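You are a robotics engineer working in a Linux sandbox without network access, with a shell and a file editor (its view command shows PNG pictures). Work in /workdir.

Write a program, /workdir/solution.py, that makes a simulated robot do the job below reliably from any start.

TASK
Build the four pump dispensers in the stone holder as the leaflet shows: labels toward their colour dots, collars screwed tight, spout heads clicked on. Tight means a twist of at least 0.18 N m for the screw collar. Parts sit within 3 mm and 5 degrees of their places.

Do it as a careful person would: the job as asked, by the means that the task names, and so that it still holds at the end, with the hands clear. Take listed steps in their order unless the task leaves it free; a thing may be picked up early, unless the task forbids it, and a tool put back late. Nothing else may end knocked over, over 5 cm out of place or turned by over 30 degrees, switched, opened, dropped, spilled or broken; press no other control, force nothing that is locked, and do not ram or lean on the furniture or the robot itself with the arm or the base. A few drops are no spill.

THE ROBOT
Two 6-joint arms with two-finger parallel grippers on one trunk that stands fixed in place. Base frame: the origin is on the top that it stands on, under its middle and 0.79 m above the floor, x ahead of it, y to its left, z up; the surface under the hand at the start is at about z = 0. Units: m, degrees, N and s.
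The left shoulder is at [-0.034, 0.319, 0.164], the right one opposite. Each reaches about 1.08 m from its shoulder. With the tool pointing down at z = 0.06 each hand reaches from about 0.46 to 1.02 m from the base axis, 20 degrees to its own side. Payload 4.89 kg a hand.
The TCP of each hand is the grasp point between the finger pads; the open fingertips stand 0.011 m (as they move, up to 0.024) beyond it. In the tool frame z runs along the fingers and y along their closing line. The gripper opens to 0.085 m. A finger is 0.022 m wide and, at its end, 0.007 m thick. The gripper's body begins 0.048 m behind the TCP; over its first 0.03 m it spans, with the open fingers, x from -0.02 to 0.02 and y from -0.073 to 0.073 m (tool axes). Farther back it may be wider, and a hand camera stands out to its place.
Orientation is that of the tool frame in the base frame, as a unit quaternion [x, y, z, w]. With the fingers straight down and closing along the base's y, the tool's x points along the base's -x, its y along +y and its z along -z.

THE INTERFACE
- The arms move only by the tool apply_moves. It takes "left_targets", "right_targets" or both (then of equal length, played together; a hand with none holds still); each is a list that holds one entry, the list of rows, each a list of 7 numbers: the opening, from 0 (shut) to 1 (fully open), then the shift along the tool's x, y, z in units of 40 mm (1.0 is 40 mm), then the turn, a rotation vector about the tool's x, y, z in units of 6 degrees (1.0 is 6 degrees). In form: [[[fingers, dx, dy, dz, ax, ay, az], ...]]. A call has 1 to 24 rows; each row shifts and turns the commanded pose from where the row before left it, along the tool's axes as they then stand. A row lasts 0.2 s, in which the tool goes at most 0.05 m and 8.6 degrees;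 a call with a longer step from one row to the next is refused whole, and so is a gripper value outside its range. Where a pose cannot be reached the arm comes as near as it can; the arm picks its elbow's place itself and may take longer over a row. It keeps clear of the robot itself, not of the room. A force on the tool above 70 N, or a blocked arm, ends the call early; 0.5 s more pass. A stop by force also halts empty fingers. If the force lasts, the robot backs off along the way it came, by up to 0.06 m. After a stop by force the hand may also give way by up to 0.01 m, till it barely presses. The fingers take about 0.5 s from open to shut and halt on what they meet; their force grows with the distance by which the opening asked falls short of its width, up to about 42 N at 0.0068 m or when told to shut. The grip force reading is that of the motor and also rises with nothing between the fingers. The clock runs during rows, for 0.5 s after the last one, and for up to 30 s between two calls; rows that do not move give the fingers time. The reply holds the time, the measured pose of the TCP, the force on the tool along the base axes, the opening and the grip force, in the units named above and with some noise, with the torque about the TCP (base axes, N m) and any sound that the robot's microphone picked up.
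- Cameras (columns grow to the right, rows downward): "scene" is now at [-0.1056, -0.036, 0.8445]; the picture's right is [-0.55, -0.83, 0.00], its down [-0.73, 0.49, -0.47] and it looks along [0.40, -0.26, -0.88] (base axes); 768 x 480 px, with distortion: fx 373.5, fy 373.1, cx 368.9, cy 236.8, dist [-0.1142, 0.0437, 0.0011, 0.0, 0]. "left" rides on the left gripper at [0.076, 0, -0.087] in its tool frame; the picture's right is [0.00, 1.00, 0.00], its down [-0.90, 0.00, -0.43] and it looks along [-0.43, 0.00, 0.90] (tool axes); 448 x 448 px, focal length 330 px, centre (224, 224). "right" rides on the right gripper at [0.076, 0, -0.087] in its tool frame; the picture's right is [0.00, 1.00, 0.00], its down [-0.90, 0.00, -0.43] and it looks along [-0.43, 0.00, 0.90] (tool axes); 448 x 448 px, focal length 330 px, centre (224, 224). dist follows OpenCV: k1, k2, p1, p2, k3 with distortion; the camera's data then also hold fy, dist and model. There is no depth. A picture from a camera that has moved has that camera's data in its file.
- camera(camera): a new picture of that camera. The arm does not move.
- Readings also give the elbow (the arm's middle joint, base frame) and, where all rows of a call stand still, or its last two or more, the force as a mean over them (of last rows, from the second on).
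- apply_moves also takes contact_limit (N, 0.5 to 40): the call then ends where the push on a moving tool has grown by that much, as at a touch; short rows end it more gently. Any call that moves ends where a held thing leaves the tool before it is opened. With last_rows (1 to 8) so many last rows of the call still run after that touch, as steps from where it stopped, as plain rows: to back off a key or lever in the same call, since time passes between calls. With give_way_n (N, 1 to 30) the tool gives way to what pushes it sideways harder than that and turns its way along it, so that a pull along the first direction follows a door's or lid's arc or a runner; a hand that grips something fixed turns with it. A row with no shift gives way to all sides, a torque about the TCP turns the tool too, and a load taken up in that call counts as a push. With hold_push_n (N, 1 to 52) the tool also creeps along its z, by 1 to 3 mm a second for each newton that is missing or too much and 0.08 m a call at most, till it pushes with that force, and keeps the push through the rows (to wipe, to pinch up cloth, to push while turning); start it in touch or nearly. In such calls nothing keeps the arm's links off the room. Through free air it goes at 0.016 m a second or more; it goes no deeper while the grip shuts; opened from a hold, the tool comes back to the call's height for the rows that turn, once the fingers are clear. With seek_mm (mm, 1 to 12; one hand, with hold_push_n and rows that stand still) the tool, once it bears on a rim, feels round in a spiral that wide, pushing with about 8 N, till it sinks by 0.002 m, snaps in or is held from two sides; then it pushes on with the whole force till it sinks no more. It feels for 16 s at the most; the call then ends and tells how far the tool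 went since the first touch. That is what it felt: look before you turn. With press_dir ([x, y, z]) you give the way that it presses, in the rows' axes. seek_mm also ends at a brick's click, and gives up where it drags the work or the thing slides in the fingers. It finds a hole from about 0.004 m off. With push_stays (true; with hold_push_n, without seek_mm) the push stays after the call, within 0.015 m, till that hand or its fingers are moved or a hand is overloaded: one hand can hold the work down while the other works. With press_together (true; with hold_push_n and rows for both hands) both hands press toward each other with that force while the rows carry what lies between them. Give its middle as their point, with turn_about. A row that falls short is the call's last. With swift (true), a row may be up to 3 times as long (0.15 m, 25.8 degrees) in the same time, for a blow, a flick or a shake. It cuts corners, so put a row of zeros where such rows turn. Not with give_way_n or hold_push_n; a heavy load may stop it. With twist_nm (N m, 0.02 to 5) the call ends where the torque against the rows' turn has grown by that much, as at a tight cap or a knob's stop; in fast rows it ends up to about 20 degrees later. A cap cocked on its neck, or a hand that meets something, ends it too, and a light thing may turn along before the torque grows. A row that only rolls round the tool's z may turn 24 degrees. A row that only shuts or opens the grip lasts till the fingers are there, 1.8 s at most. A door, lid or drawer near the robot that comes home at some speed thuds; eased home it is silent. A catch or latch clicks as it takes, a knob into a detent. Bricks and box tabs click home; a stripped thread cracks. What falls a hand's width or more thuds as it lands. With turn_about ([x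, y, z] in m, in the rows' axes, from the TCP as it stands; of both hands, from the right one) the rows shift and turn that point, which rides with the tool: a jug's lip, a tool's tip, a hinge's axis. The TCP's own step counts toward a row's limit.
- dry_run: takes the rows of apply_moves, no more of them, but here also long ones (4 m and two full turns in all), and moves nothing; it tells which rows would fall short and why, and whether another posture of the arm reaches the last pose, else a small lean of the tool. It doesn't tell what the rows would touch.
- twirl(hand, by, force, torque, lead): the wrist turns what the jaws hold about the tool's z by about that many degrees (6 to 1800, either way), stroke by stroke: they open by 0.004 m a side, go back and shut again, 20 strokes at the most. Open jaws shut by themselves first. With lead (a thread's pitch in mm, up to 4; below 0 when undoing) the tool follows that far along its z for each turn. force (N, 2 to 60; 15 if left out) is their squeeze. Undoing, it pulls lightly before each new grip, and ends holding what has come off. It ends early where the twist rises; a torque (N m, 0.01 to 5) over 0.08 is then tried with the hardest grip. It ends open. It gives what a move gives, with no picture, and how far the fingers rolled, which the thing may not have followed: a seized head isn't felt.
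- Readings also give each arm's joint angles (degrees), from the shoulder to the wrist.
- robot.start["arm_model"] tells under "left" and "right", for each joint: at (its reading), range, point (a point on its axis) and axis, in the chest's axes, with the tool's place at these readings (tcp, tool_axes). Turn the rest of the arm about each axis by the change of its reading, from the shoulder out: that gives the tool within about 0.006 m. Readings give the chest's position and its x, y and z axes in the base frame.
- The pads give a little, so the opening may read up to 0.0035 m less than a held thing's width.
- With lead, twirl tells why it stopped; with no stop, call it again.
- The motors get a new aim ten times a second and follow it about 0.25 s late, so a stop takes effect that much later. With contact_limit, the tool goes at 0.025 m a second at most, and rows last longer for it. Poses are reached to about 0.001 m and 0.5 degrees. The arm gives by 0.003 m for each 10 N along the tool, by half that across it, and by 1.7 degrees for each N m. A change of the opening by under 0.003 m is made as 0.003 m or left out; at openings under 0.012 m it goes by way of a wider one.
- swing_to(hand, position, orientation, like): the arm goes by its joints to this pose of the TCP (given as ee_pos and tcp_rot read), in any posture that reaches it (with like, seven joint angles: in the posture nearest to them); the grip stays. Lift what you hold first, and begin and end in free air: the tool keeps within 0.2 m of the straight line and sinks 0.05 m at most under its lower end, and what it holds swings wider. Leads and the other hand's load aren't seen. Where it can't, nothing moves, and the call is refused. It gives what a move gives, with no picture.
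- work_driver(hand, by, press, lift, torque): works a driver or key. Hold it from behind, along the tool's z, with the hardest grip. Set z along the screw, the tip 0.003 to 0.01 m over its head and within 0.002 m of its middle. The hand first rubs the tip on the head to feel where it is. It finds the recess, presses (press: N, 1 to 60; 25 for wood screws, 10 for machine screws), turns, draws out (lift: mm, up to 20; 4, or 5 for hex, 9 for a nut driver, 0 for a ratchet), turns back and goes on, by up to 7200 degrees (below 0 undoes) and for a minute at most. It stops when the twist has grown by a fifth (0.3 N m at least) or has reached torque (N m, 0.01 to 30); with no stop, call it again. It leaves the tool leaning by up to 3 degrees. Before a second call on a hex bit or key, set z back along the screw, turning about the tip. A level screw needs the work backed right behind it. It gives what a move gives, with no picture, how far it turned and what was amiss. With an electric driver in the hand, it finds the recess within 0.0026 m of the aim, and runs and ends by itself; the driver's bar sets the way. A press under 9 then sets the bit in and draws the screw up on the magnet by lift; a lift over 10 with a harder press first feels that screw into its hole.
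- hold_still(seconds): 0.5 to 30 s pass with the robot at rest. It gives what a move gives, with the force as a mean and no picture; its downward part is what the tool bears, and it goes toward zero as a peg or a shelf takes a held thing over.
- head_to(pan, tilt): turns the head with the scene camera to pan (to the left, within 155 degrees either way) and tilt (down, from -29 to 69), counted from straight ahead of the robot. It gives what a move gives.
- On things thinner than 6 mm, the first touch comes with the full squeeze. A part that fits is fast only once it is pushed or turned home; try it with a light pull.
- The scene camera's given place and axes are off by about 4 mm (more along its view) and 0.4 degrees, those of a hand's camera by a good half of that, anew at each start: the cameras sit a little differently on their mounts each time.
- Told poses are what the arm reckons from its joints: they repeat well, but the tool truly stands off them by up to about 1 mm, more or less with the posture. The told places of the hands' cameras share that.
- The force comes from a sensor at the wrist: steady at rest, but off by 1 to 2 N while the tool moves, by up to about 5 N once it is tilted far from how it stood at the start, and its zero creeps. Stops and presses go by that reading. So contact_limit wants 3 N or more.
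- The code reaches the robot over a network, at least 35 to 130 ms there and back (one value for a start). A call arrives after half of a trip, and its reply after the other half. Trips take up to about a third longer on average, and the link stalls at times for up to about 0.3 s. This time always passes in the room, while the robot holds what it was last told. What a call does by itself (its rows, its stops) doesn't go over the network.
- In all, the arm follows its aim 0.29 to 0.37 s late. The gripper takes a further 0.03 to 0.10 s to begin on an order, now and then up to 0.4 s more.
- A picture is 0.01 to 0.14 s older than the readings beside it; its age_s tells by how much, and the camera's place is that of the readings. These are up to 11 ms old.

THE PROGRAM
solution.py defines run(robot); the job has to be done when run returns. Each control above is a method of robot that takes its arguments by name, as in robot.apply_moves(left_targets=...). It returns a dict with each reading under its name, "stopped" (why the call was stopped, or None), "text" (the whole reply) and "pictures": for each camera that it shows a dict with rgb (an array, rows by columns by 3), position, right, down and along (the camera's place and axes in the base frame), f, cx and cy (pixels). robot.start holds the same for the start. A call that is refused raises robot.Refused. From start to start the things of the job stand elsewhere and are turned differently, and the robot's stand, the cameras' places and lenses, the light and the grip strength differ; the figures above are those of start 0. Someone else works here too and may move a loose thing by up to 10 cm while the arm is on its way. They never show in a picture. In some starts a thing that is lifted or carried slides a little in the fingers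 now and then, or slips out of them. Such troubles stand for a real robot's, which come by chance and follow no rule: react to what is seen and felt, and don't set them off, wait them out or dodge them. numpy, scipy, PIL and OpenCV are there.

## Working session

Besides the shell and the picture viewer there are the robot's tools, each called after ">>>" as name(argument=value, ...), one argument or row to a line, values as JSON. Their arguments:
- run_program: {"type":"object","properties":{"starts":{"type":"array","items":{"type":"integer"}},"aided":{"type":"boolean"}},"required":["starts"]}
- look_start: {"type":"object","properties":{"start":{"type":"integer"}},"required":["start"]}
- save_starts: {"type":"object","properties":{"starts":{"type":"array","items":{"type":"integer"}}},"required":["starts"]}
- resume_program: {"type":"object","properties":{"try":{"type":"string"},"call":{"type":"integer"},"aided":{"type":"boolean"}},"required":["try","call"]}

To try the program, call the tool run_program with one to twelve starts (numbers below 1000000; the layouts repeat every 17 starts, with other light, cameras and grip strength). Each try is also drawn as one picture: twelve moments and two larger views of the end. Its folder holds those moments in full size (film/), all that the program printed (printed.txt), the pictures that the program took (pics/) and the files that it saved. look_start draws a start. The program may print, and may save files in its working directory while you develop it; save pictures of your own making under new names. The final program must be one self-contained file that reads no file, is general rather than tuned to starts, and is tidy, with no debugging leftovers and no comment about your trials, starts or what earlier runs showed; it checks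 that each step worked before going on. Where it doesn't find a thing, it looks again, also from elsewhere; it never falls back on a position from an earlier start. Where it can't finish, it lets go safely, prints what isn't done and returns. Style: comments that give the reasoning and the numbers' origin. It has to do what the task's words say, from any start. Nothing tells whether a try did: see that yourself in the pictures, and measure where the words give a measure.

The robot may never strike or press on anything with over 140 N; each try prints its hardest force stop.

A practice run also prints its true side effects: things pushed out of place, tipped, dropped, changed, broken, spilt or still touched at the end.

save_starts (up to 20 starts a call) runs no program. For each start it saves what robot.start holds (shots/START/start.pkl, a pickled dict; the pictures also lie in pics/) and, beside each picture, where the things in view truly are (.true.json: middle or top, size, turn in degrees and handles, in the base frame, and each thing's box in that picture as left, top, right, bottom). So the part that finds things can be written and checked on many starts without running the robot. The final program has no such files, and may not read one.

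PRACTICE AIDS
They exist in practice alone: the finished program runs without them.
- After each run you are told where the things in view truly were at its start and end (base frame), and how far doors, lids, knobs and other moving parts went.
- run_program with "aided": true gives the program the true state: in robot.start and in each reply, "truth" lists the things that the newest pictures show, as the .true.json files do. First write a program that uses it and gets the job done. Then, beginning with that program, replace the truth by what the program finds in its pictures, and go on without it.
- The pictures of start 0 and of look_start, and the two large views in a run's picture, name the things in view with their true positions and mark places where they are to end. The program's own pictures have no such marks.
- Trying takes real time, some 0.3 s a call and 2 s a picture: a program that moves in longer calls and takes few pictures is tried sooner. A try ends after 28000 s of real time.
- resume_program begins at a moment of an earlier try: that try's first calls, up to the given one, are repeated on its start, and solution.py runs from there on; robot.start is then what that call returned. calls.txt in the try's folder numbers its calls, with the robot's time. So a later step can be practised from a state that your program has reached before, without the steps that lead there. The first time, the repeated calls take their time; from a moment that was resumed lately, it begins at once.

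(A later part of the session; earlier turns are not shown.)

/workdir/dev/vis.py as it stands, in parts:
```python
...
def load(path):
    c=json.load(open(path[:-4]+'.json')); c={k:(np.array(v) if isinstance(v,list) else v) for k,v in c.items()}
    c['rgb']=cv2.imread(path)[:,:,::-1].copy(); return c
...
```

```bash
cd /workdir; cut -c1-260 runs/018_start3/printed.txt | grep -v '^right_\|^left \|^chest\|^head pan' | head -230
```

```text
SURVEY 4 [('bottle', [0.411, 0.082, 0.006499999999999999], -89), ('bottle', [0.332, 0.158, 0.006499999999999999], -89), ('bottle', [0.409, 0.16, 0.006499999999999999], -89), ('bottle', [0.334, 0.08, 0.006499999999999999], -89), ('pump', [0.206, -0.393, 0.00900
PLAN bottle left [0.409  0.16   0.0065] 0.0 181.0 180.0 15
      at grip t 34.0 [ 0.2 -0.2 -0.4] [ 0.1 -0.1  0.1] f [-0.1 -0.1  0.8] m 0.0 w 0.0604 g 0.1 []
      shut t 35.8   f [ 0.1 -0.2  0.5] m 0.0 w 0.044 g 39.0 []
      lifted t 38.1   f [ 0.6  0.1 -0.5] m -0.01 w 0.044 g 38.2 []
   true in hand [0.0011 0.0001 0.0701]
   in hand bottle [0.0003 0.     0.0693] -> [0.0003 0.     0.0693] [0. 0. 0.]
      over t 44.9 [-0.4 -0.2 26.5] [ 0.1 -0.2 -0.1] f [ 0.  -0.1 -0.2] m 0.02 w 0.044 g 38.1 []
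      in t 47.2 [ 0.2 -0.2  0.5] [-0.2  0.3 -0.1] f [0.6 0.  0.7] m 0.0 w 0.044 g 38.9 ['stopped in row 6 (left hand): the force on the tool changed by as much']
   PLACED bottle 2 [-0.001   0.      0.0005] 0
PLAN bottle left [0.411  0.082  0.0065] 0.0 181.0 180.0 2
      at grip t 58.3 [-0.4 -0.4 -0.8] [ 0.3  0.  -0. ] f [-0.3 -0.6  0.4] m -0.01 w 0.06 g 0.0 []
      shut t 60.0   f [-0.1 -0.1  0.7] m 0.02 w 0.044 g 39.0 []
      lifted t 62.3   f [-0.4  0.3 -0.2] m -0.03 w 0.044 g 39.0 []
   true in hand [ 0.0003 -0.0002  0.0698]
   in hand bottle [-0.0004  0.      0.0689] -> [-0.0004  0.      0.0689] [0. 0. 0.]
      over t 66.9 [ 0.  -0.3 27.1] [ 0.1 -0.  -0.1] f [ 0.1 -0.1 -0.1] m 0.0 w 0.044 g 38.3 []
      in t 69.3 [-0.1 -0.3  1.2] [ 0.1 -0.  -0.1] f [ 0.3 -0.2  0.8] m 0.01 w 0.044 g 38.7 ['stopped in row 7 (left hand): the force on the tool changed by as much']
   PLACED bottle 0 [ 0.     -0.001   0.0005] 0
PLAN bottle left [0.334  0.08   0.0065] 0.0 91.0 90.0 2
      at grip t 81.1 [ 0.2  0.  -0.2] [-0.1  0.1 -0.2] f [-0.3  0.1  0.4] m 0.0 w 0.06 g 0.0 []
      shut t 82.8   f [0.  0.2 0.7] m 0.01 w 0.044 g 38.5 []
      lifted t 85.1   f [-0.4  0.2 -0.7] m -0.02 w 0.044 g 38.6 []
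   true in hand [-0.0005 -0.      0.07  ]
   in hand bottle [-0.0001  0.      0.0695] -> [-0.0001  0.      0.0695] [0. 0. 0.]
      over t 91.8 [-0.1 -0.4 27.5] [0.4 0.1 0.4] f [0.  0.2 0. ] m 0.0 w 0.044 g 39.1 []
      in t 94.3 [0.2 0.2 0.6] [-0.1 -0.1 -0.1] f [-0.1 -0.3  1. ] m 0.03 w 0.044 g 39.2 ['stopped in row 7 (left hand): the force on the tool changed by as much']
   PLACED bottle 3 [ 0.     -0.      0.0005] 0
PLAN bottle left [0.332  0.158  0.0065] 0.0 91.0 90.0 2
      at grip t 105.9 [0.  0.1 0.1] [-0.2 -0.   0.2] f [0.3 0.1 0.7] m 0.0 w 0.06 g 0.1 []
      shut t 107.7   f [0.  0.2 0.5] m 0.0 w 0.044 g 37.9 []
      lifted t 109.9   f [ 0.1  0.3 -0.1] m -0.01 w 0.044 g 38.1 []
   true in hand [-0.001  -0.0003  0.07  ]
   in hand bottle [-0.0001  0.      0.0698] -> [-0.0001  0.      0.0698] [0. 0. 0.]
      over t 116.6 [-0.4 -0.2 27.7] [ 0.1  0.1 -0. ] f [ 0.   0.1 -0.4] m 0.0 w 0.044 g 38.7 []
      in t 119.0 [ 0.4 -0.5  0.9] [ 0.1  0.1 -0. ] f [-0.1  0.3  0.9] m -0.01 w 0.044 g 38.7 ['stopped in row 7 (left hand): the force on the tool changed by as much']
   PLACED bottle 1 [ 0.     -0.001   0.0005] 0
PLAN pump left [ 0.338 -0.393  0.009] 0.0 120.0 130.0 3
      at grip t 134.4 [-0.3  0.2  0.3] [-0.1  0.1  0.3] f [0.  0.1 0.2] m 0.02 w 0.034 g 0.1 []
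      shut t 135.5   f [0. 0. 1.] m 0.01 w 0.0133 g 39.0 []
      lifted t 137.6   f [-0.2 -0.1  0.4] m -0.01 w 0.0133 g 38.5 []
   true in hand [-0.0011  0.0002  0.0992]
   in hand pump [-0.0004  0.      0.098 ] -> [-0.0004  0.      0.098 ] [0. 0. 0.]
      over t 143.9 [-0.5 -0.1 75.4] [-0.1  0.  -0.1] f [0.3 0.1 0.1] m 0.0 w 0.0133 g 38.5 []
      in t 148.1 [-0.6 -0.3  0.4] [0.  0.1 0.1] f [-0.1 -0.1  1.3] m 0.0 w 0.0133 g 38.8 ['stopped in row 16 (left hand): the force on the tool changed by as muc']
   PLACED pump 0 [-0.001  0.     0.   ] 10
PLAN pump right [ 0.404 -0.393  0.009] 0.0 160.0 210.0 0
      at grip t 171.9 [-0.1  0.   0.5] [-0.  -0.2 -0.1] f [-0.4  0.3  0.8] m 0.0 w 0.0343 g 0.1 []
      shut t 173.1   f [-0.2 -0.2  0.9] m 0.0 w 0.0128 g 38.8 []
      lifted t 175.1   f [-0.5  0.1 -1.2] m 0.0 w 0.0128 g 38.8 []
   tilt 1
   true in hand [-0.0002 -0.0004  0.0987]
   in hand pump [0.0003 0.     0.0982] -> [0.0003 0.     0.0982] [0. 0. 0.]
      over t 180.3 [-0.1 -0.3 74.8] [-0.1 -0.2  0.1] f [-0.4 -0.1  0.1] m 0.02 w 0.0128 g 38.9 []
      in t 184.5 [0.5 0.  0.5] [-0.1 -0.2  0.1] f [-0.4  0.4  0.8] m 0.01 w 0.0128 g 38.4 ['stopped in row 16 (right hand): the force on the tool changed by as mu']
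   PLACED pump 1 [0. 0. 0.] 49
PLAN pump right [ 0.272 -0.393  0.009] 0.0 100.0 210.0 1
      at grip t 198.3 [-0.2 -0.1  0.4] [-0.2 -0.1 -0.1] f [-0.5  0.4  0. ] m 0.01 w 0.034 g 0.1 []
      shut t 199.6   f [-0.5 -0.2  0.6] m 0.02 w 0.0128 g 38.6 []
      lifted t 201.7   f [-0.9  0.2 -0.7] m -0.01 w 0.0128 g 39.1 []
   true in hand [-0.0006  0.0006  0.0985]
   in hand pump [0.0002 0.     0.0981] -> [0.0002 0.     0.0981] [0. 0. 0.]
      over t 209.0 [-0.5  0.9 75.1] [0.1 0.1 0.1] f [-0.6  0.2 -0.3] m 0.02 w 0.0128 g 38.7 []
      in t 213.2 [ 0.9 -0.1  0.3] [0.1 0.1 0.1] f [-0.9  0.1  0.6] m 0.01 w 0.0128 g 38.7 ['stopped in row 16 (right hand): the force on the tool changed by as mu']
   PLACED pump 2 [0.001 0.    0.   ] 109
PLAN pump right [ 0.206 -0.393  0.009] 25.0 180.0 190.0 20
      at grip t 224.2 [-0.2 -0.2  0.5] [-0.3  0.1  0.4] f [-0.8  1.2 -0.9] m 0.1 w 0.034 g 0.0 []
      shut t 225.4   f [-0.6  1.  -0.3] m 0.08 w 0.0133 g 38.3 []
      lifted t 227.4   f [-0.5  0.8 -1.9] m 0.06 w 0.0133 g 38.6 []
   tilt 1
   true in hand [-0.0357  0.0001  0.0939]
   in hand pump [-0.0358  0.      0.0943] -> [-0.0358  0.      0.0943] [0. 0. 0.]
      over t 232.0 [-0.1  0.  75.2] [ 0.2 -0.2 -0.2] f [-0.7  0.7 -0.9] m 0.07 w 0.0133 g 38.3 []
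      in t 236.3 [0.3 0.5 0.2] [-0.2 -0.1  0.2] f [-0.5  0.6 -0.1] m 0.07 w 0.0133 g 38.6 ['stopped in row 16 (right hand): the force on the tool changed by as mu']
   PLACED pump 3 [0.    0.001 0.   ] 10
PLAN collar right [ 0.365  -0.473   0.0005] 0.0 140.0 220.0 0
      at grip t 248.5 [ 0.8 -0.1 -0.4] [-0.2  0.1 -0. ] f [-0.7  0.1  0.2] m 0.02 w 0.0461 g 0.0 []
      shut t 250.3   f [-0.2  0.1  0.3] m 0.02 w 0.0304 g 38.2 []
      lifted t 252.5   f [-1.  -0.2 -0.6] m 0.0 w 0.0304 g 38.9 []
   true in hand [ 0.0005 -0.0004  0.0256]
   in hand collar [0.0006 0.     0.026 ] -> [0.0006 0.     0.026 ] [0. 0. 0.]
      over t 259.3 [-0.4 -0.4 49.2] [ 0.3 -0.2  0.4] f [-0.4  0.1  0.3] m 0.02 w 0.0304 g 37.9 []
      in t 262.2 [-0.1  0.1  9.2] [-0.2  0.1  0.3] f [-0.3 -0.2  1.4] m 0.01 w 0.0304 g 38.4 ['stopped in row 11 (right hand): the force on the tool changed by as mu']
   PLACED collar 0 [-0.001   0.      0.0085] 65
PLAN collar left [ 0.219  -0.321   0.0065] 0.0 110.0 130.0 0
      at grip t 284.2 [ 0.2 -0.1 -0.5] [0.  0.4 0. ] f [ 0.2 -0.1  0.3] m 0.01 w 0.0464 g 0.0 []
      shut t 286.0   f [-0.2 -0.1  0.2] m 0.0 w 0.0304 g 38.6 []
      lifted t 288.3   f [-0.3  0.2 -0.3] m 0.0 w 0.0304 g 38.2 []
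   tilt 1
   true in hand [-0.0002 -0.0003  0.0261]
   in hand collar [-0.      0.      0.0259] -> [-0.      0.      0.0259] [0. 0. 0.]
      over t 293.5 [-0.5  0.2 48.6] [-0.   0.1  0.4] f [0.  0.2 0.3] m 0.02 w 0.0304 g 38.4 []
      in t 296.4 [ 0.2 -0.7  8.8] [ 0.2 -0.4  0.1] f [ 0.2 -0.2  1.1] m 0.01 w 0.0304 g 38.8 ['stopped in row 11 (left hand): the force on the tool changed by as muc']
   PLACED collar 1 [ 0.     -0.001   0.0085] -110
PLAN collar left [ 0.159  -0.284   0.0005] 0.0 100.0 120.0 0
      at grip t 307.7 [-0.1  0.7  0.1] [0.2 0.1 0.2] f [0.1 0.2 0.1] m 0.0 w 0.0461 g 0.0 []
      shut t 309.4   f [0.1 0.1 0.3] m 0.0 w 0.0299 g 38.4 []
      lifted t 311.7   f [-0.3  0.1 -0.1] m -0.02 w 0.0299 g 38.7 []
   tilt 1
   true in hand [-0.0017  0.0002  0.0269]
   in hand collar [-0.0008  0.      0.0265] -> [-0.0008  0.      0.0265] [0. 0. 0.]
      over t 316.8 [ 0.4  0.1 48.8] [ 0.1 -0.   0. ] f [-0.2 -0.4  0. ] m 0.01 w 0.0299 g 38.7 []
      in t 319.6 [-0.3  0.2  8.9] [ 0.  -0.1  0. ] f [0.4 0.  1.2] m 0.02 w 0.0299 g 38.5 ['stopped in row 11 (left hand): the force on the tool changed by as muc']
   PLACED collar 2 [0.     0.     0.0085] 22
PLAN collar right [ 0.435  -0.476   0.0005] 0.0 160.0 190.0 12
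      at grip t 342.6 [ 0.2 -0.2 -0.5] [-0.2  0.  -0.1] f [0.  0.3 0.4] m 0.02 w 0.0464 g 0.0 []
      shut t 344.4   f [0.  0.2 0.7] m 0.02 w 0.0304 g 38.5 []
      lifted t 346.6   f [-0.7  0.3 -0.7] m 0.0 w 0.0304 g 39.2 []
   true in hand [0.0011 0.0002 0.0259]
   in hand collar [0.0002 0.     0.0259] -> [0.0002 0.     0.0259] [0. 0. 0.]
      over t 352.3 [ 0.5  0.6 49.1] [ 0.1  0.5 -0.4] f [-0.9  0.4  0.4] m 0.0 w 0.0304 g 38.9 []
      in t 355.2 [0.8 0.3 9.2] [-0.1 -0.2  0.1] f [-0.6  0.6  1.6] m 0.01 w 0.0304 g 38.8 ['stopped in row 11 (right hand): the force on the tool changed by as mu']
   PLACED collar 3 [ 0.     -0.      0.0085] -144
   screw left 150.0 180.0
      stroke 180 0.030 t 375.2 [ 0.1  0.6 -0.7]  f [-0.7 -0.9  3. ] m 0.03 w 0.0299 g 38.7 []
      stroke 180 0.050 t 382.9 [ 0.1  0.4 -3. ]  f [-1.5 -2.3  2.8] m 0.04 w 0.0299 g 39.1 []
      stroke 180 0.020 t 390.4 [ 0.   0.4 -5.3]  f [-1.5 -2.2  2.6] m 0.02 w 0.0299 g 39.0 []
      stroke 180 0.020 t 397.9 [ 0.   0.2 -6.7]  f [-1.2 -0.9  2.8] m 0.03 w 0.0299 g 38.6 []
      stroke 180 0.040 t 405.8 [ 0.4  0.4 -9.2]  f [-0.9 -0.6  3. ] m 0.04 w 0.0296 g 39.0 []
      stroke 180 0.000 t 414.0 [  0.5   0.1 -11. ]  f [-2.5  0.   3.3] m 0.01 w 0.0296 g 38.5 []
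      stroke 26 -0.110 t 421.4 [ -0.1   0.5 -12.1]  f [-0.9  0.3  0. ] m -0.1 w 0.0296 g 38.6 ['stopped in row 4 (left hand): the torque grew by the amount asked; the']
      back t 422.4 [ -0.1   0.4 -12.1]  f [ 0.   0.  -0.1] m -0.39 w 0.0292 g 38.4 []
   SCREWED 1107 bottle 0 [0.     0.     0.0005] 3
   SCREWED 1107 pump 0 [0. 0. 0.] 16
   SCREWED 1107 collar 0 [ 0.      0.     -0.0005] 53
   screw left 140.0 180.0
      stroke 180 0.030 t 434.9 [ 0.  -0.1 -0.7]  f [-0.5  0.6  3.5] m 0.04 w 0.0296 g 38.5 []
      stroke 180 0.050 t 442.4 [-0.4  0.3 -2.4]  f [-0.6  0.6  2.6] m 0.05 w 0.0296 g 38.5 []
      stroke 180 0.040 t 450.1 [ 0.   0.  -4.9]  f [ 0.  -0.4  0.1] m 0.04 w 0.0296 g 38.7 []
      stroke 180 0.050 t 457.7 [-0.3  0.2 -6.5]  f [0.1 0.5 3.1] m 0.04 w 0.0296 g 38.7 []
      stroke 180 0.020 t 465.9 [-0.5  0.3 -9.1]  f [0.  0.5 0.1] m 0.03 w 0.0296 g 38.3 []
      stroke 180 0.040 t 473.4 [ -0.2   0.2 -10.7]  f [0.1 0.  3. ] m 0.06 w 0.0296 g 38.5 []
      stroke 16 -0.140 t 479.3 [ -0.3   0.  -11.5]  f [-0.1  0.5  0.5] m -0.13 w 0.0299 g 38.9 ['stopped in row 3 (left hand): the torque grew by the amount asked; the']
      back t 480.2 [ -0.3   0.  -11.4]  f [-0.1  0.3  0. ] m -0.15 w 0.0296 g 38.9 []
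   SCREWED 1097 bottle 1 [0.     0.     0.0005] 3
   SCREWED 1097 pump 1 [0.    0.001 0.   ] 53
   SCREWED 1097 collar 1 [ 0.      0.     -0.0005] -122
   screw left 140.0 180.0
      stroke 180 0.050 t 493.0 [-0.5  0.2 -0.6]  f [-0.6  0.9  3.1] m 0.06 w 0.0304 g 39.0 []
      stroke 180 0.040 t 501.2 [-0.1 -0.1 -3.4]  f [-0.5  0.4  0. ] m 0.04 w 0.0304 g 38.6 []
      stroke 180 0.020 t 508.7 [-0.6  0.1 -5. ]  f [-0.3  0.8  2.8] m 0.04 w 0.0304 g 38.7 []
      stroke 180 0.040 t 517.0 [-0.4  0.3 -7.2]  f [-1.   0.5  2.6] m 0.03 w 0.0304 g 37.8 []
      stroke 180 0.030 t 525.3 [-0.3  0.  -8.7]  f [-0.5  1.6  3. ] m 0.04 w 0.0304 g 38.9 []
      stroke 180 0.010 t 532.8 [ -0.5   0.  -11.2]  f [0.  0.6 0.3] m 0.03 w 0.0304 g 38.8 []
      stroke 32 -0.150 t 538.9 [ -0.3  -0.1 -11.7]  f [0.2 0.2 0.5] m -0.14 w 0.0299 g 38.7 ['stopped in row 3 (left hand): the torque grew by the amount asked; the']
      back t 539.9 [ -0.3  -0.2 -11.7]  f [-0.2  0.3  0.2] m -0.22 w 0.0296 g 38.8 []
   SCREWED 1113 bottle 2 [0.     0.     0.0005] 3
   SCREWED 1113 pump 2 [0. 0. 0.] 112
   SCREWED 1113 collar 2 [ 0.      0.     -0.0005] 10
   screw left 140.0 180.0
      stroke 180 0.020 t 553.4 [ 0.   0.3 -1.6]  f [-2.   0.9  2.8] m 0.02 w 0.0292 g 39.4 []
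      stroke 180 -0.010 t 561.2 [-0.3  0.1 -3.9]  f [-2.   1.5  3. ] m -0.01 w 0.0292 g 38.4 []
      stroke 180 0.020 t 568.7 [ 0.  -0.  -6.3]  f [-1.3  0.5  2.3] m 0.03 w 0.0292 g 39.1 []
      stroke 180 0.020 t 576.4 [ 0.   0.1 -8.1]  f [-1.9  1.1  2.6] m 0.02 w 0.0292 g 38.9 []
      stroke 180 0.010 t 583.9 [ 0.1 -0.  -9.8]  f [-3.2  2.7  2.7] m 0.02 w 0.0292 g 38.4 []
      stroke 180 0.040 t 591.9 [  0.4   0.2 -12.3]  f [-2.5  0.7  0.7] m 0.05 w 0.0292 g 39.3 []
      stroke 18 0.000 t 597.8 [  0.3  -0.6 -12.8]  f [-0.7 -0.1 -0.2] m -0.01 w 0.0296 g 38.5 ['stopped in row 3 (left hand): the torque grew by the amount asked; the']
      back t 598.8 [  0.2  -0.5 -12.8]  f [ 0.4  0.5 -0.2] m -0.36 w 0.0292 g 38.5 []
   SCREWED 1100 bottle 3 [ 0.     -0.      0.0005] 3
   SCREWED 1100 pump 3 [0.    0.001 0.   ] 10
   SCREWED 1100 collar 3 [ 0.     -0.     -0.0005] -158
PLAN head left [0.2602 0.1791 0.006 ] 0.0 128.0 180.0 1
TROUBLE a head is not where it was [0.2, 0.7, -0.3]
   found [0.2072 0.1199 0.006 ] 1.0
PLAN head left [0.219  0.0496 0.006 ] 0.0 386.0 180.0 3
      at grip t 619.0 [ 0.3 -0.2  0.3] [ 0.3 -0.2  0.1] f [0.  0.5 0.4] m 0.01 w 0.0364 g 0.0 []
      shut t 620.2   f [0.  0.4 0.5] m 0.01 w 0.0201 g 38.8 []
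      lifted t 622.4   f [-0.5  0.3 -0.2] m -0.01 w 0.0201 g 39.0 []
   true in hand [0.0009 0.0003 0.0266]
   in hand head [-0.0001  0.      0.0273] -> [-0.0001  0.      0.0273] [0. 0. 0.]
      over t 630.7 [ 0.1 -0.2 17.5] [-0.   0.1  0.1] f [-0.2  0.4 -0.1] m 0.02 w 0.0201 g 38.3 []
      in t 632.4 [0.6 0.5 8. ] [-0.   0.1  0.1] f [ 0.1  0.6 -0.9] m -0.01 w 0.0201 g 39.4 ['stopped in row 5 (left hand): the force on the tool changed by as much']
      push t 634.1 [ 0.8 -0.1 -0.9] [ 0.2 -0.1 -0.5] f [-0.6  2.3 10.6] m -0.01 w 0.0201 g 37.9 ['heard: snap']
   tilt 1
   PLACED head 0 [-0.      0.0007  0.0005] -2
PLAN head left [0.2072 0.1199 0.006 ] 0.0 192.0 0.0 4
   tilt 180
   tilt 180
      at grip t 643.7 [ 0.1  0.5 -0.2] [ 0.3 -0.3 -0.2] f [0.2 0.3 0. ] m 0.0 w 0.036 g 0.1 []
TROUBLE the fingers did not close on a head 0.09, 0.54, -0.33]
PLAN head left [0.2072 0.1199 0.006 ] 0.0 192.0 0.0 4
   tilt 180
   tilt 180
      at grip t 654.5 [-0.  -0.6  0.3] [ 0.2  0.  -0.2] f [0.1 0.4 0.3] m 0.01 w 0.036 g 0.1 []
TROUBLE the fingers did not close on a head , 0.59, -0.29]
PLAN head left [0.2082 0.1199 0.006 ] 0.0 192.0 0.0 4
   tilt 180
   tilt 180
      at grip t 665.9 [-0.2  0.5 -0.1] [-0.2 -0.1  0.2] f [0.1 0.3 0.2] m 0.0 w 0.0355 g 0.1 []
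TROUBLE the fingers did not close on a head 1, 0.68, -0.28]
PLAN head left [0.2092 0.1199 0.006 ] 0.0 192.0 0.0 4
   tilt 180
   tilt 180
      at grip t 676.7 [ 0.6 -0.1  0.2] [0.2 0.1 0.1] f [ 0.1  0.5 -0.3] m 0.01 w 0.036 g 0.1 []
TROUBLE the fingers did not close on a head , 0.68, -0.22]
```

View /workdir/runs/018_start3/film.png

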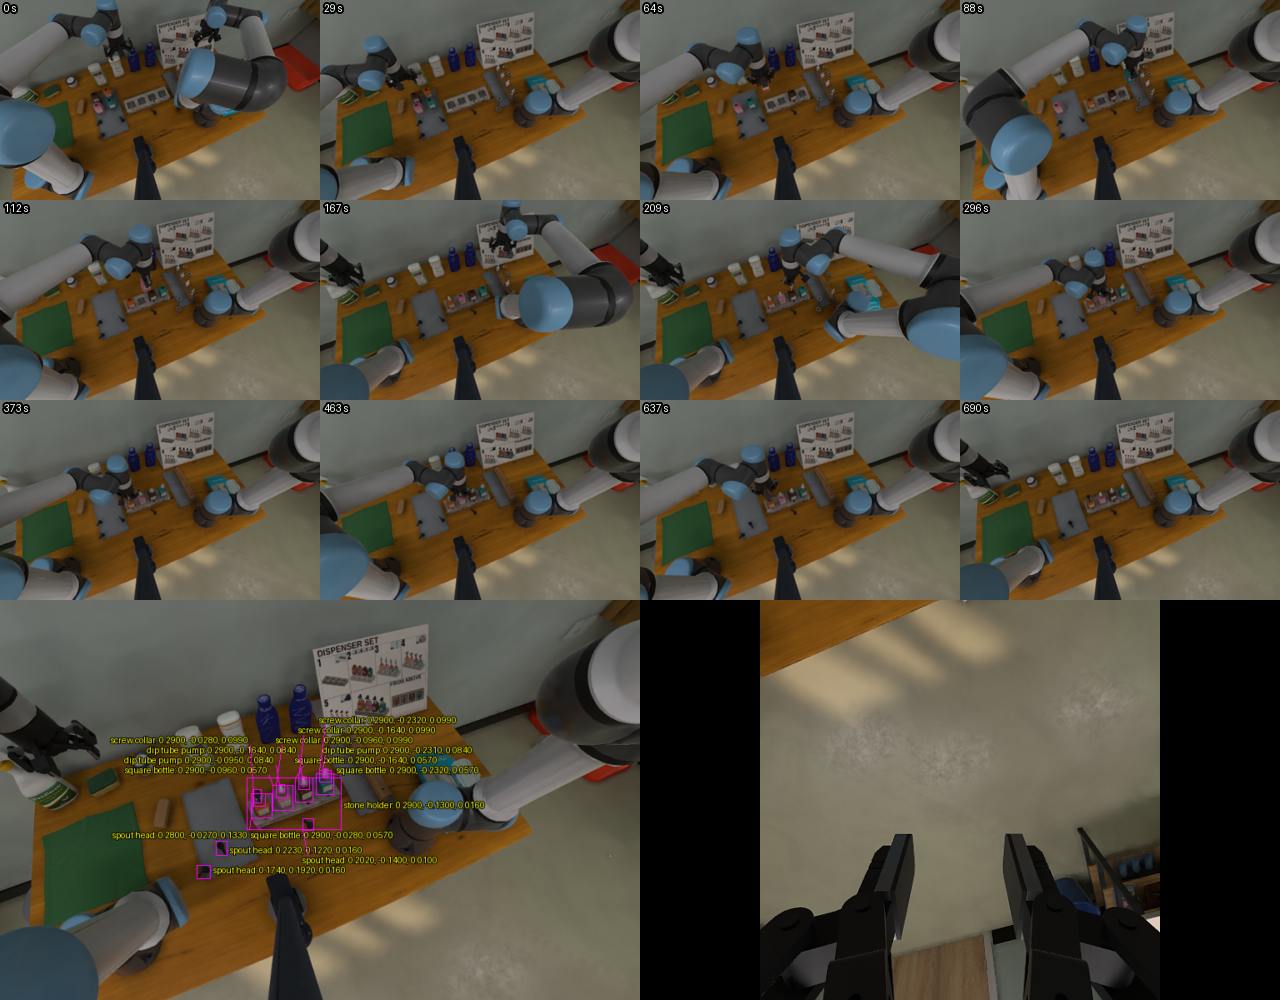

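```bash
cd /workdir; cat > dev/logm.py <<'E'
import sys,pickle,cv2,numpy as np
def sheet(ims,out,cols,scale=1):
    ims=[cv2.resize(i,None,fx=scale,fy=scale,interpolation=cv2.INTER_CUBIC if scale>=1 else cv2.INTER_AREA) for i in ims]
    while len(ims)%cols: ims.append(np.zeros_like(ims[0]))
    cv2.imwrite(out,np.vstack([np.hstack(ims[i:i+cols]) for i in range(0,len(ims),cols)]))
def show(p,label='',gain=None):
    im=p['rgb'][::-1,::-1,::-1].astype(float)
    g=gain or min(3,200/np.percentile(im,97))
    im=np.clip(im*g,0,255).astype(np.uint8).copy(); cv2.putText(im,label,(5,18),0,0.55,(0,255,255),1); return im
if __name__=='__main__':
    L=pickle.load(open(sys.argv[1]+'/log.pkl','rb'))
    sheet([show(L[int(i)],i+' '+L[int(i)]['tag']) for i in sys.argv[4:]],'tmp/m.png',int(sys.argv[2]),float(sys.argv[3]))
E
python3 -c "
import pickle
for r in ('018_start3','018_start13'):
  L=pickle.load(open('runs/%s/log.pkl'%r,'rb'))
  print(len(L))
  for i,p in enumerate(L):
    if i>88: print(i,p['hand'],p['tag'],p['tcp'].round(3),p['width'],[(t['centre'],t['tilt'],t['yaw'],t['size']) for t in p['truth'] if t['name']=='spout head' and t['tilt']])
"; python3 dev/logm.py runs/018_start3 3 1 2 92 93 100 101 102
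```

```text
115
89 left tighten [ 0.29  -0.232  0.186] 0.0444 []
90 left tighten [ 0.29  -0.232  0.151] 0.0444 []
91 left tighten [ 0.29  -0.231  0.187] 0.0444 []
92 left pick [0.259 0.179 0.154] 0.0852 []
93 left pick [0.26  0.179 0.068] 0.036 [([0.217, 0.122, 0.016], 180, 102.0, [0.02, 0.04, 0.02])]
94 left look_at [0.26  0.179 0.258] 0.0852 [([0.217, 0.122, 0.016], 180, 102.0, [0.02, 0.04, 0.02])]
95 left pick [0.22  0.049 0.155] 0.0852 [([0.217, 0.122, 0.016], 180, 102.0, [0.02, 0.04, 0.02])]
96 left pick [0.22  0.05  0.068] 0.0364 [([0.217, 0.122, 0.016], 180, 102.0, [0.02, 0.04, 0.02])]
97 left pick [0.219 0.049 0.033] 0.0201 [([0.217, 0.122, 0.016], 180, 102.0, [0.02, 0.04, 0.02])]
98 left place [ 0.325 -0.028  0.188] 0.0201 [([0.217, 0.122, 0.016], 180, 102.0, [0.02, 0.04, 0.02])]
99 left place [ 0.29  -0.028  0.167] 0.0201 [([0.217, 0.122, 0.016], 180, 102.0, [0.02, 0.04, 0.02])]
100 left place [ 0.289 -0.027  0.182] 0.0299 [([0.217, 0.122, 0.016], 180, 102.0, [0.02, 0.04, 0.02]), ([0.28, -0.027, 0.133], 1, -92.0, [0.02, 0.04, 0.02])]
101 left pick [0.207 0.12  0.155] 0.0852 [([0.217, 0.122, 0.016], 180, 102.0, [0.02, 0.04, 0.02]), ([0.28, -0.027, 0.133], 1, -92.0, [0.02, 0.04, 0.02])]
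102 left pick [0.207 0.12  0.068] 0.036 [([0.217, 0.122, 0.016], 180, 102.0, [0.02, 0.04, 0.02]), ([0.28, -0.027, 0.133], 1, -92.0, [0.02, 0.04, 0.02])]
103 left look_at [0.208 0.119 0.259] 0.0852 [([0.218, 0.122, 0.016], 180, 102.0, [0.02, 0.04, 0.02]), ([0.28, -0.027, 0.133], 1, -92.0, [0.02, 0.04, 0.02])]
104 left pick [0.207 0.12  0.156] 0.0852 [([0.218, 0.122, 0.016], 180, 102.0, [0.02, 0.04, 0.02]), ([0.28, -0.027, 0.133], 1, -92.0, [0.02, 0.04, 0.02])]
105 left pick [0.208 0.12  0.068] 0.036 [([0.218, 0.122, 0.016], 180, 102.0, [0.02, 0.04, 0.02]), ([0.28, -0.027, 0.133], 1, -92.0, [0.02, 0.04, 0.02])]
106 left look_at [0.209 0.12  0.259] 0.0852 [([0.219, 0.122, 0.016], 180, 102.0, [0.02, 0.04, 0.02]), ([0.28, -0.027, 0.133], 1, -92.0, [0.02, 0.04, 0.02])]
107 left pick [0.209 0.119 0.156] 0.0852 [([0.219, 0.122, 0.016], 180, 102.0, [0.02, 0.04, 0.02]), ([0.28, -0.027, 0.133], 1, -92.0, [0.02, 0.04, 0.02])]
108 left pick [0.21  0.121 0.068] 0.0355 [([0.219, 0.122, 0.016], 180, 102.0, [0.02, 0.04, 0.02]), ([0.28, -0.027, 0.133], 1, -92.0, [0.02, 0.04, 0.02])]
109 left look_at [0.21  0.12  0.259] 0.0848 [([0.22, 0.122, 0.016], 180, 102.0, [0.02, 0.04, 0.02]), ([0.28, -0.027, 0.133], 1, -92.0, [0.02, 0.04, 0.02])]
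110 left pick [0.208 0.12  0.155] 0.0848 [([0.22, 0.122, 0.016], 180, 102.0, [0.02, 0.04, 0.02]), ([0.28, -0.027, 0.133], 1, -92.0, [0.02, 0.04, 0.02])]
111 left pick [0.21  0.12  0.067] 0.036 [([0.22, 0.122, 0.016], 180, 102.0, [0.02, 0.04, 0.02]), ([0.28, -0.027, 0.133], 1, -92.0, [0.02, 0.04, 0.02])]
112 left look_at [0.21 0.12 0.26] 0.0852 [([0.223, 0.122, 0.016], 180, 102.0, [0.02, 0.04, 0.02]), ([0.28, -0.027, 0.133], 1, -92.0, [0.02, 0.04, 0.02])]
113 left look_at [0.269 0.008 0.242] 0.0852 [([0.223, 0.122, 0.016], 180, 102.0, [0.02, 0.04, 0.02]), ([0.28, -0.027, 0.133], 1, -92.0, [0.02, 0.04, 0.02])]
114 left look_at [ 0.28  -0.193  0.242] 0.0852 [([0.223, 0.122, 0.016], 180, 102.0, [0.02, 0.04, 0.02]), ([0.28, -0.027, 0.133], 1, -92.0, [0.02, 0.04, 0.02])]
114
89 left tighten [ 0.213 -0.233  0.186] 0.0445 []
90 left tighten [ 0.212 -0.232  0.151] 0.0445 []
91 left tighten [ 0.213 -0.232  0.187] 0.0448 []
92 left pick [0.201 0.044 0.154] 0.0847 []
93 left pick [0.201 0.045 0.068] 0.0355 []
94 left pick [0.201 0.044 0.033] 0.0199 []
95 left place [ 0.412 -0.171  0.187] 0.0199 []
96 left look_at [ 0.226 -0.002  0.254] 0.0851 []
97 left pick [0.202 0.167 0.155] 0.0851 [([0.48, -0.197, 0.01], 180, 125.0, [0.02, 0.04, 0.02])]
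98 left pick [0.202 0.167 0.062] 0.0359 [([0.48, -0.197, 0.01], 180, 125.0, [0.02, 0.04, 0.02])]
99 left look_at [0.202 0.167 0.253] 0.0847 [([0.48, -0.197, 0.01], 180, 125.0, [0.02, 0.04, 0.02])]
100 left pick [0.202 0.167 0.154] 0.0847 [([0.48, -0.197, 0.01], 180, 125.0, [0.02, 0.04, 0.02])]
101 left pick [0.201 0.167 0.062] 0.0359 [([0.48, -0.197, 0.01], 180, 125.0, [0.02, 0.04, 0.02])]
102 left look_at [0.202 0.167 0.254] 0.0851 [([0.48, -0.197, 0.01], 180, 125.0, [0.02, 0.04, 0.02])]
103 left pick [0.202 0.167 0.155] 0.0851 [([0.48, -0.197, 0.01], 180, 125.0, [0.02, 0.04, 0.02])]
104 left pick [0.202 0.167 0.061] 0.0359 [([0.48, -0.197, 0.01], 180, 125.0, [0.02, 0.04, 0.02])]
105 left look_at [0.202 0.166 0.253] 0.0851 [([0.48, -0.197, 0.01], 180, 125.0, [0.02, 0.04, 0.02])]
106 left pick [0.202 0.167 0.155] 0.0851 [([0.48, -0.197, 0.01], 180, 125.0, [0.02, 0.04, 0.02])]
107 left pick [0.202 0.166 0.063] 0.0359 [([0.48, -0.197, 0.01], 180, 125.0, [0.02, 0.04, 0.02])]
108 left look_at [0.203 0.167 0.254] 0.0851 [([0.48, -0.197, 0.01], 180, 125.0, [0.02, 0.04, 0.02])]
109 left pick [0.202 0.167 0.154] 0.0851 [([0.48, -0.197, 0.01], 180, 125.0, [0.02, 0.04, 0.02])]
110 left pick [0.202 0.166 0.062] 0.0355 [([0.48, -0.197, 0.01], 180, 125.0, [0.02, 0.04, 0.02])]
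111 left look_at [0.203 0.166 0.253] 0.0847 [([0.48, -0.197, 0.01], 180, 125.0, [0.02, 0.04, 0.02])]
112 left look_at [ 0.404 -0.1    0.241] 0.0847 []
113 left look_at [ 0.235 -0.196  0.242] 0.0847 [([0.48, -0.197, 0.01], 180, 125.0, [0.02, 0.04, 0.02])]
```

View /workdir/tmp/m.png

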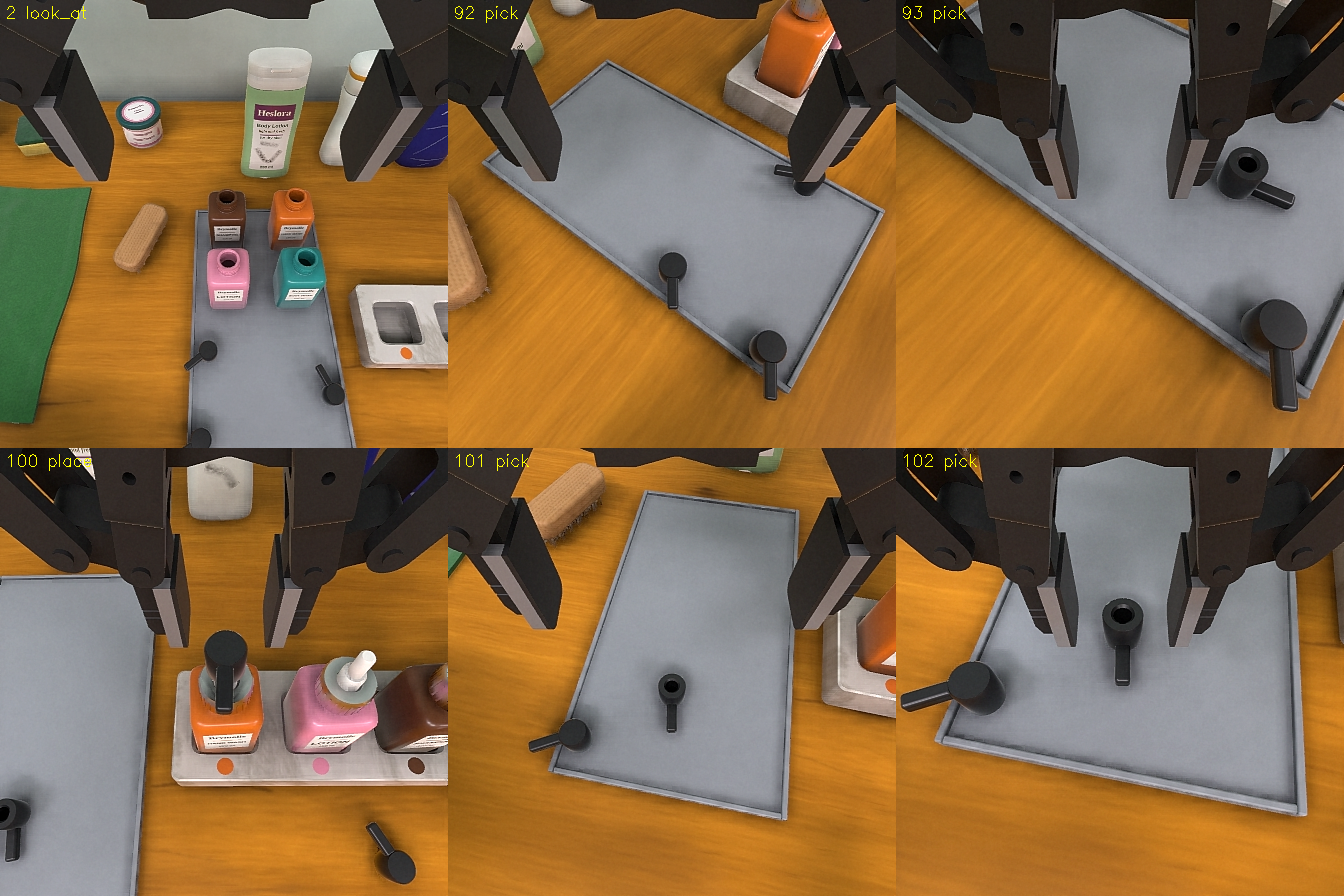

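```bash
cd /workdir; cut -c1-230 runs/018_start13/printed.txt | grep -v '^right_\|^left \|^chest\|^head pan\|stroke 180\|at grip\| shut \|lifted\| over \|true in hand' | head -120; grep -n "" runs/018_start13/calls.txt | sed -n 375,400p | cut -c1-300;  python3 dev/logm.py runs/018_start13 3 1 2 92 93 94 95 98
```

```text
SURVEY 4 [('bottle', [0.42, 0.029, 0.006499999999999999], -90), ('bottle', [0.343, 0.107, 0.006499999999999999], -90), ('bottle', [0.42, 0.107, 0.006499999999999999], -90), ('bottle', [0.343, 0.029, 0.006499999999999999], -90), ('
PLAN bottle left [0.42   0.107  0.0065] 0.0 180.0 117.0 15
   tilt 1
   in hand bottle [0.0005 0.     0.0696] -> [ 0.0006 -0.      0.085 ] [-0.5  0.3 -0.2]
      in t 48.0 [0.2 0.  0. ] [ 0.1 -0.1  0.4] f [0.2 0.2 2. ] m 0.02 w 0.0441 g 28.0 ['stopped in row 6 (left hand): the force on the tool changed by as much']
   PLACED bottle 2 [ 0.0003 -0.0006  0.0005] -1
PLAN bottle left [0.42   0.029  0.0065] 0.0 180.0 117.0 1
   in hand bottle [0.0004 0.     0.0688] -> [0.0004 0.     0.0688] [0. 0. 0.]
      in t 70.8 [-0.1 -0.6  1. ] [-0.1  0.  -0.1] f [-0.7  1.2  7.4] m 0.01 w 0.0441 g 27.7 []
   PLACED bottle 0 [ 0.0001 -0.0003  0.0005] 0
PLAN bottle left [0.343  0.029  0.0065] 0.0 90.0 27.0 3
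   in hand bottle [-0.0003  0.      0.0703] -> [-0.0003  0.      0.0703] [0. 0. 0.]
      in t 93.6 [-0.3  0.1  0.9] [-0.1 -0.2  0.4] f [0.1 0.  1. ] m 0.0 w 0.0441 g 27.4 ['stopped in row 7 (left hand): the force on the tool changed by as much']
   PLACED bottle 3 [-0.0001  0.0003  0.0005] 0
PLAN bottle left [0.343  0.107  0.0065] 0.0 90.0 27.0 3
   in hand bottle [0.0005 0.     0.0706] -> [0.0005 0.     0.0706] [0. 0. 0.]
      in t 117.2 [-0.1 -0.   0.3] [ 0.1 -0.1 -0.1] f [ 0.5 -0.2  1.6] m -0.01 w 0.0441 g 27.4 ['stopped in row 7 (left hand): the force on the tool changed by as much']
   PLACED bottle 1 [-0.0003 -0.0004  0.0005] 0
PLAN pump right [ 0.404 -0.443  0.009] 0.0 150.0 200.0 0
   in hand pump [0.0006 0.     0.0975] -> [0.0006 0.     0.0975] [0. 0. 0.]
      in t 157.5 [1.1 0.8 0.1] [-0.  -0.3 -0.1] f [0.1 0.5 1.2] m 0.01 w 0.0131 g 27.9 ['stopped in row 16 (right hand): the force on the tool changed by as mu']
   PLACED pump 0 [0.0011 0.0007 0.    ] 114
PLAN pump right [ 0.338 -0.443  0.009] 0.0 150.0 200.0 0
   in hand pump [-0.001   0.      0.0977] -> [-0.001   0.      0.0977] [0. 0. 0.]
      in t 183.7 [ 0.3 -0.4  0.2] [ 0.5 -0.1 -0.3] f [-0.2 -0.1  0.8] m 0.01 w 0.0131 g 27.3 ['stopped in row 16 (right hand): the force on the tool changed by as mu']
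   PLACED pump 1 [ 0.0007 -0.0004  0.    ] 113
PLAN pump right [ 0.272 -0.443  0.009] 15.0 150.0 200.0 12
   tilt 1
   in hand pump [-0.0216  0.      0.0972] -> [-0.0216  0.      0.0972] [0. 0. 0.]
      in t 208.2 [0.9 0.2 0.1] [ 0.2 -0.2 -0.1] f [0.  0.5 1.1] m 0.0 w 0.0131 g 27.4 ['stopped in row 16 (right hand): the force on the tool changed by as mu']
   PLACED pump 2 [ 0.0003 -0.0006  0.    ] 113
PLAN pump right [ 0.206 -0.443  0.009] 25.0 190.0 200.0 21
   tilt 1
   in hand pump [-0.0347  0.      0.094 ] -> [-0.0347  0.      0.094 ] [0. 0. 0.]
      in t 231.9 [-1.6 -0.2  0.4] [ 0.  -0.1 -0.1] f [0.7 0.9 0.8] m 0.04 w 0.0127 g 28.3 ['stopped in row 16 (right hand): the force on the tool changed by as mu']
   PLACED pump 3 [-0.0011 -0.0007  0.    ] 73
PLAN collar right [ 0.385  -0.526   0.0005] 0.0 140.0 200.0 0
   tilt 1
   in hand collar [0.0004 0.     0.0261] -> [0.0004 0.     0.0261] [0. 0. 0.]
      in t 255.8 [0.6 0.3 9.1] [ 0. -0. -0.] f [0.2 0.6 0.6] m 0.0 w 0.0293 g 27.7 ['stopped in row 11 (right hand): the force on the tool changed by as mu']
   PLACED collar 0 [ 0.0011 -0.0003  0.0085] -173
PLAN collar right [ 0.34   -0.373   0.0065] 0.0 130.0 200.0 1
   in hand collar [-0.      0.      0.0261] -> [-0.      0.      0.0261] [0. 0. 0.]
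      in t 278.7 [0.2 0.5 9.2] [-0.1 -0.2 -0. ] f [-0.1  0.3 -0.2] m 0.0 w 0.0304 g 27.8 ['stopped in row 10 (right hand): the force on the tool changed by as mu']
   PLACED collar 1 [-0.0003 -0.0004  0.0085] 142
PLAN collar right [ 0.272  -0.385   0.0065] 15.0 230.0 200.0 13
   tilt 2
   in hand collar [-0.0029  0.      0.0282] -> [-0.0029  0.0002  0.0267] [ 0.  -0.2 -3.9]
      in t 302.0 [-0.5 -0.2  8.9] [-0.1 -0.  -0.1] f [0.1 0.3 1.5] m 0.0 w 0.0296 g 27.2 ['stopped in row 10 (right hand): the force on the tool changed by as mu']
   PLACED collar 2 [-0.0007 -0.0006  0.0085] 37
PLAN collar right [ 0.188  -0.396   0.0065] 35.0 230.0 200.0 41
   tilt 1
   in hand collar [-0.0079  0.      0.0293] -> [-0.0079  0.      0.0293] [0. 0. 0.]
      in t 322.5 [ 0.5  0.2 13.9] [ 0.  -0.4  0. ] f [0.7 0.4 1. ] m 0.02 w 0.0304 g 27.0 ['stopped in row 9 (right hand): the force on the tool changed by as muc']
   PLACED collar 3 [-0.0001  0.0003  0.0085] 89
   screw left 150.0 180.0
      stroke 181 0.040 t 368.8 [ 0.3 -0.6 -8.2]  f [1.2 0.3 3.6] m 0.04 w 0.0304 g 27.9 []
      stroke 31 -0.040 t 390.5 [  0.   -0.3 -12.8]  f [0.1 0.4 0.7] m -0.04 w 0.03 g 26.8 ['stopped in row 3 (left hand): the torque grew by the amount asked; the']
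      back t 391.3 [  0.   -0.3 -12.8]  f [0.4 0.4 0.6] m -0.05 w 0.0296 g 26.8 []
   SCREWED 1112 bottle 0 [ 0.0001 -0.0013  0.0005] 3
   SCREWED 1112 pump 0 [ 0.0011 -0.0013  0.    ] 116
   SCREWED 1112 collar 0 [ 0.0001 -0.0013 -0.0005] 177
   screw left 140.0 180.0
      stroke 181 0.050 t 427.2 [ 0.2 -0.2 -8.1]  f [ 1.3 -0.5  3.5] m 0.04 w 0.0304 g 27.7 []
      stroke 34 -0.070 t 449.3 [  0.    0.5 -13.1]  f [0.5 0.4 1.2] m -0.1 w 0.03 g 27.4 ['stopped in row 3 (left hand): the torque grew by the amount asked; the']
      back t 450.2 [ -0.1   0.6 -13.1]  f [0.4 0.2 0.6] m -0.15 w 0.03 g 27.0 []
   SCREWED 1116 bottle 1 [ 0.0007 -0.0004  0.0005] 3
   SCREWED 1116 pump 1 [ 0.0007 -0.0014  0.    ] 114
   SCREWED 1116 collar 1 [-0.0003 -0.0004 -0.0005] 134
   screw left 140.0 180.0
      stroke 18 -0.060 t 506.6 [  0.6  -0.7 -12.2]  f [0.3 0.7 0.4] m -0.05 w 0.0296 g 27.7 ['stopped in row 3 (left hand): the torque grew by the amount asked; the']
      back t 507.5 [  0.7  -0.8 -12.1]  f [0.5 0.3 0.2] m -0.28 w 0.0293 g 27.5 []
   SCREWED 1099 bottle 2 [ 0.0003 -0.0006  0.0005] 3
   SCREWED 1099 pump 2 [-0.0007 -0.0006  0.    ] 116
   SCREWED 1099 collar 2 [ 0.0003 -0.0006 -0.0005] 27
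   screw left 130.0 180.0
      stroke 181 0.050 t 519.1 [ 0.2  0.1 -1.3]  f [-1.1  1.1  4.1] m 0.04 w 0.0296 g 28.3 []
      stroke 16 -0.010 t 563.6 [ -0.    0.1 -11.9]  f [ 0.1 -0.1  0.4] m -0.02 w 0.03 g 27.9 ['stopped in row 3 (left hand): the torque grew by the amount asked; the']
      back t 564.4 [ -0.1   0.2 -11.9]  f [-0.4  0.8  0.3] m -0.26 w 0.0296 g 27.9 []
   SCREWED 1097 bottle 3 [-0.0001  0.0003  0.0005] 3
   SCREWED 1097 pump 3 [-0.0001  0.0013  0.    ] 74
   SCREWED 1097 collar 3 [-0.0001  0.0003 -0.0005] 79
PLAN head left [0.2011 0.0441 0.006 ] 0.0 204.0 117.0 2
   in hand head [-0.0002  0.      0.0269] -> None None
TROUBLE a head slipped out .0, -0.1]
PLAN head left [0.2022 0.1667 0.    ] 0.0 407.0 117.0 2
TROUBLE the fingers met something beside a head 0.4]
stopped in row 5 (left hand): the force on the tool changed by as much as was asked; the commanded pose now lies on the row's line, as far along as the tool got
   found [ 0.4718 -0.2027  0.    ] 1.0
PLAN head left [0.2022 0.1667 0.    ] 0.0 407.0 117.0 2
TROUBLE the fingers met something beside a head 0.4]
stopped in row 5 (left hand): the force on the tool changed by as much as was asked; the commanded pose now lies on the row's line, as far along as the tool got
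PLAN head left [0.2022 0.1667 0.    ] 0.0 407.0 117.0 2
TROUBLE the fingers met something beside a head 0.4]
stopped in row 5 (left hand): the force on the tool changed by as much as was asked; the commanded pose now lies on the row's line, as far along as the tool got
PLAN head left [0.2022 0.1667 0.    ] 0.0 407.0 117.0 2
TROUBLE the fingers met something beside a head 0.4]
stopped in row 5 (left hand): the force on the tool changed by as much as was asked; the commanded pose now lies on the row's line, as far along as the tool got
PLAN head left [0.2022 0.1667 0.    ] 0.0 407.0 117.0 2
TROUBLE the fingers met something beside a head 0.4]
stopped in row 5 (left hand): the force on the tool changed by as much as was asked; the commanded pose now lies on the row's line, as far along as the tool got
375:375 545.8 s apply_moves
376:376 547.5 s apply_moves
377:377 550.1 s apply_moves
378:378 551.2 s apply_moves
379:379 553.6 s apply_moves
380:380 554.7 s apply_moves
381:381 557.5 s apply_moves
382:382 559.0 s apply_moves
383:383 561.5 s apply_moves
384:384 562.5 s apply_moves
385:385 563.6 s apply_moves
386:386 564.4 s apply_moves
387:387 565.5 s apply_moves
388:388 566.8 s apply_moves
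389:389 566.8 s camera
390:390 570.6 s apply_moves
391:391 570.7 s camera
392:392 572.1 s apply_moves
393:393 572.2 s camera
394:394 573.3 s apply_moves
395:395 575.0 s apply_moves
396:396 576.0 s apply_moves
397:397 576.1 s camera
398:398 578.2 s apply_moves
399:399 581.4 s apply_moves
400:400 581.5 s camera
```

View /workdir/tmp/m.png

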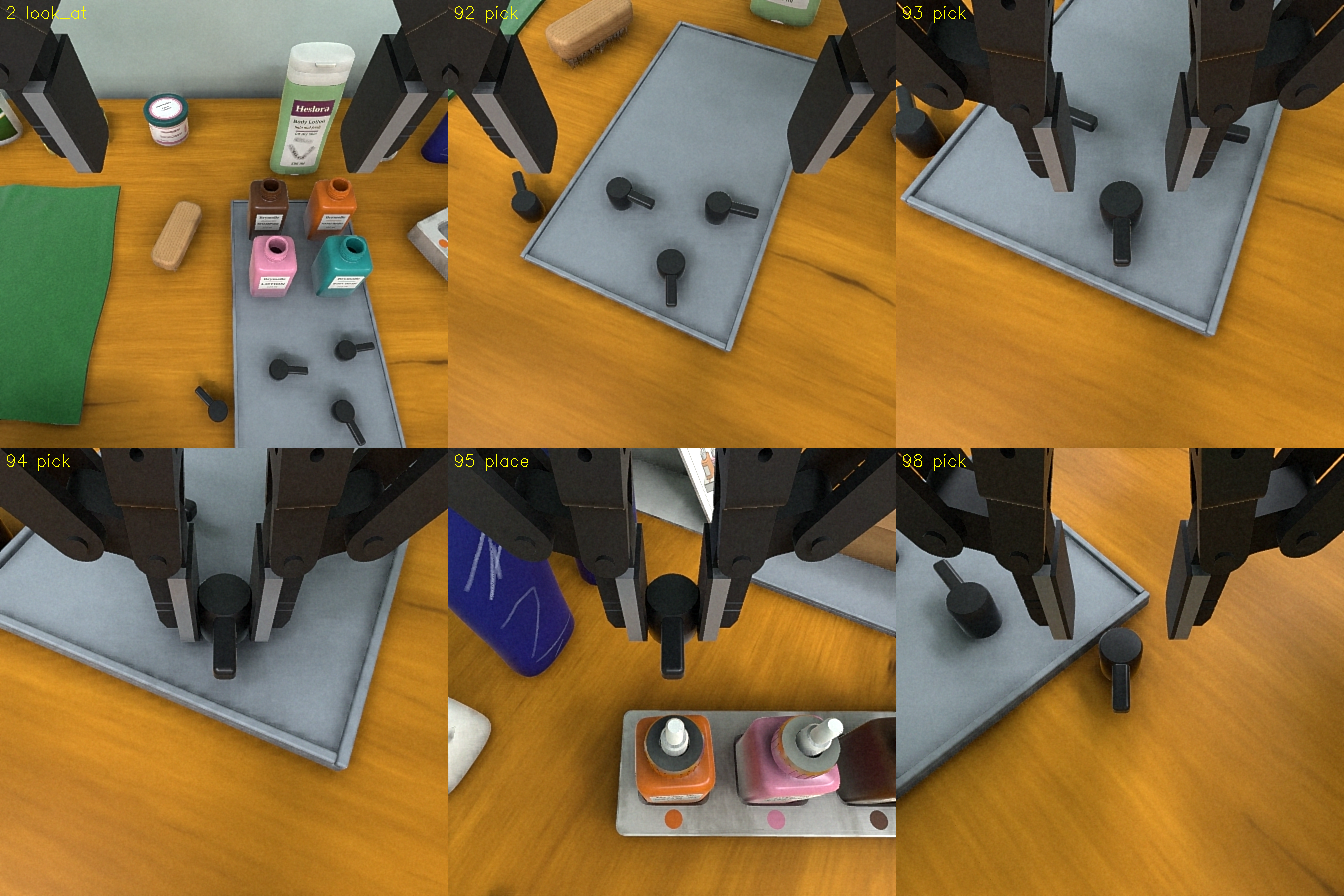

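```bash
cd /workdir; python3 dev/logm.py runs/018_start3 4 0.9 4 5 6 8 9 11 12 32 33 35 36 56 57 59 60 90
```

```text
(no output)
```

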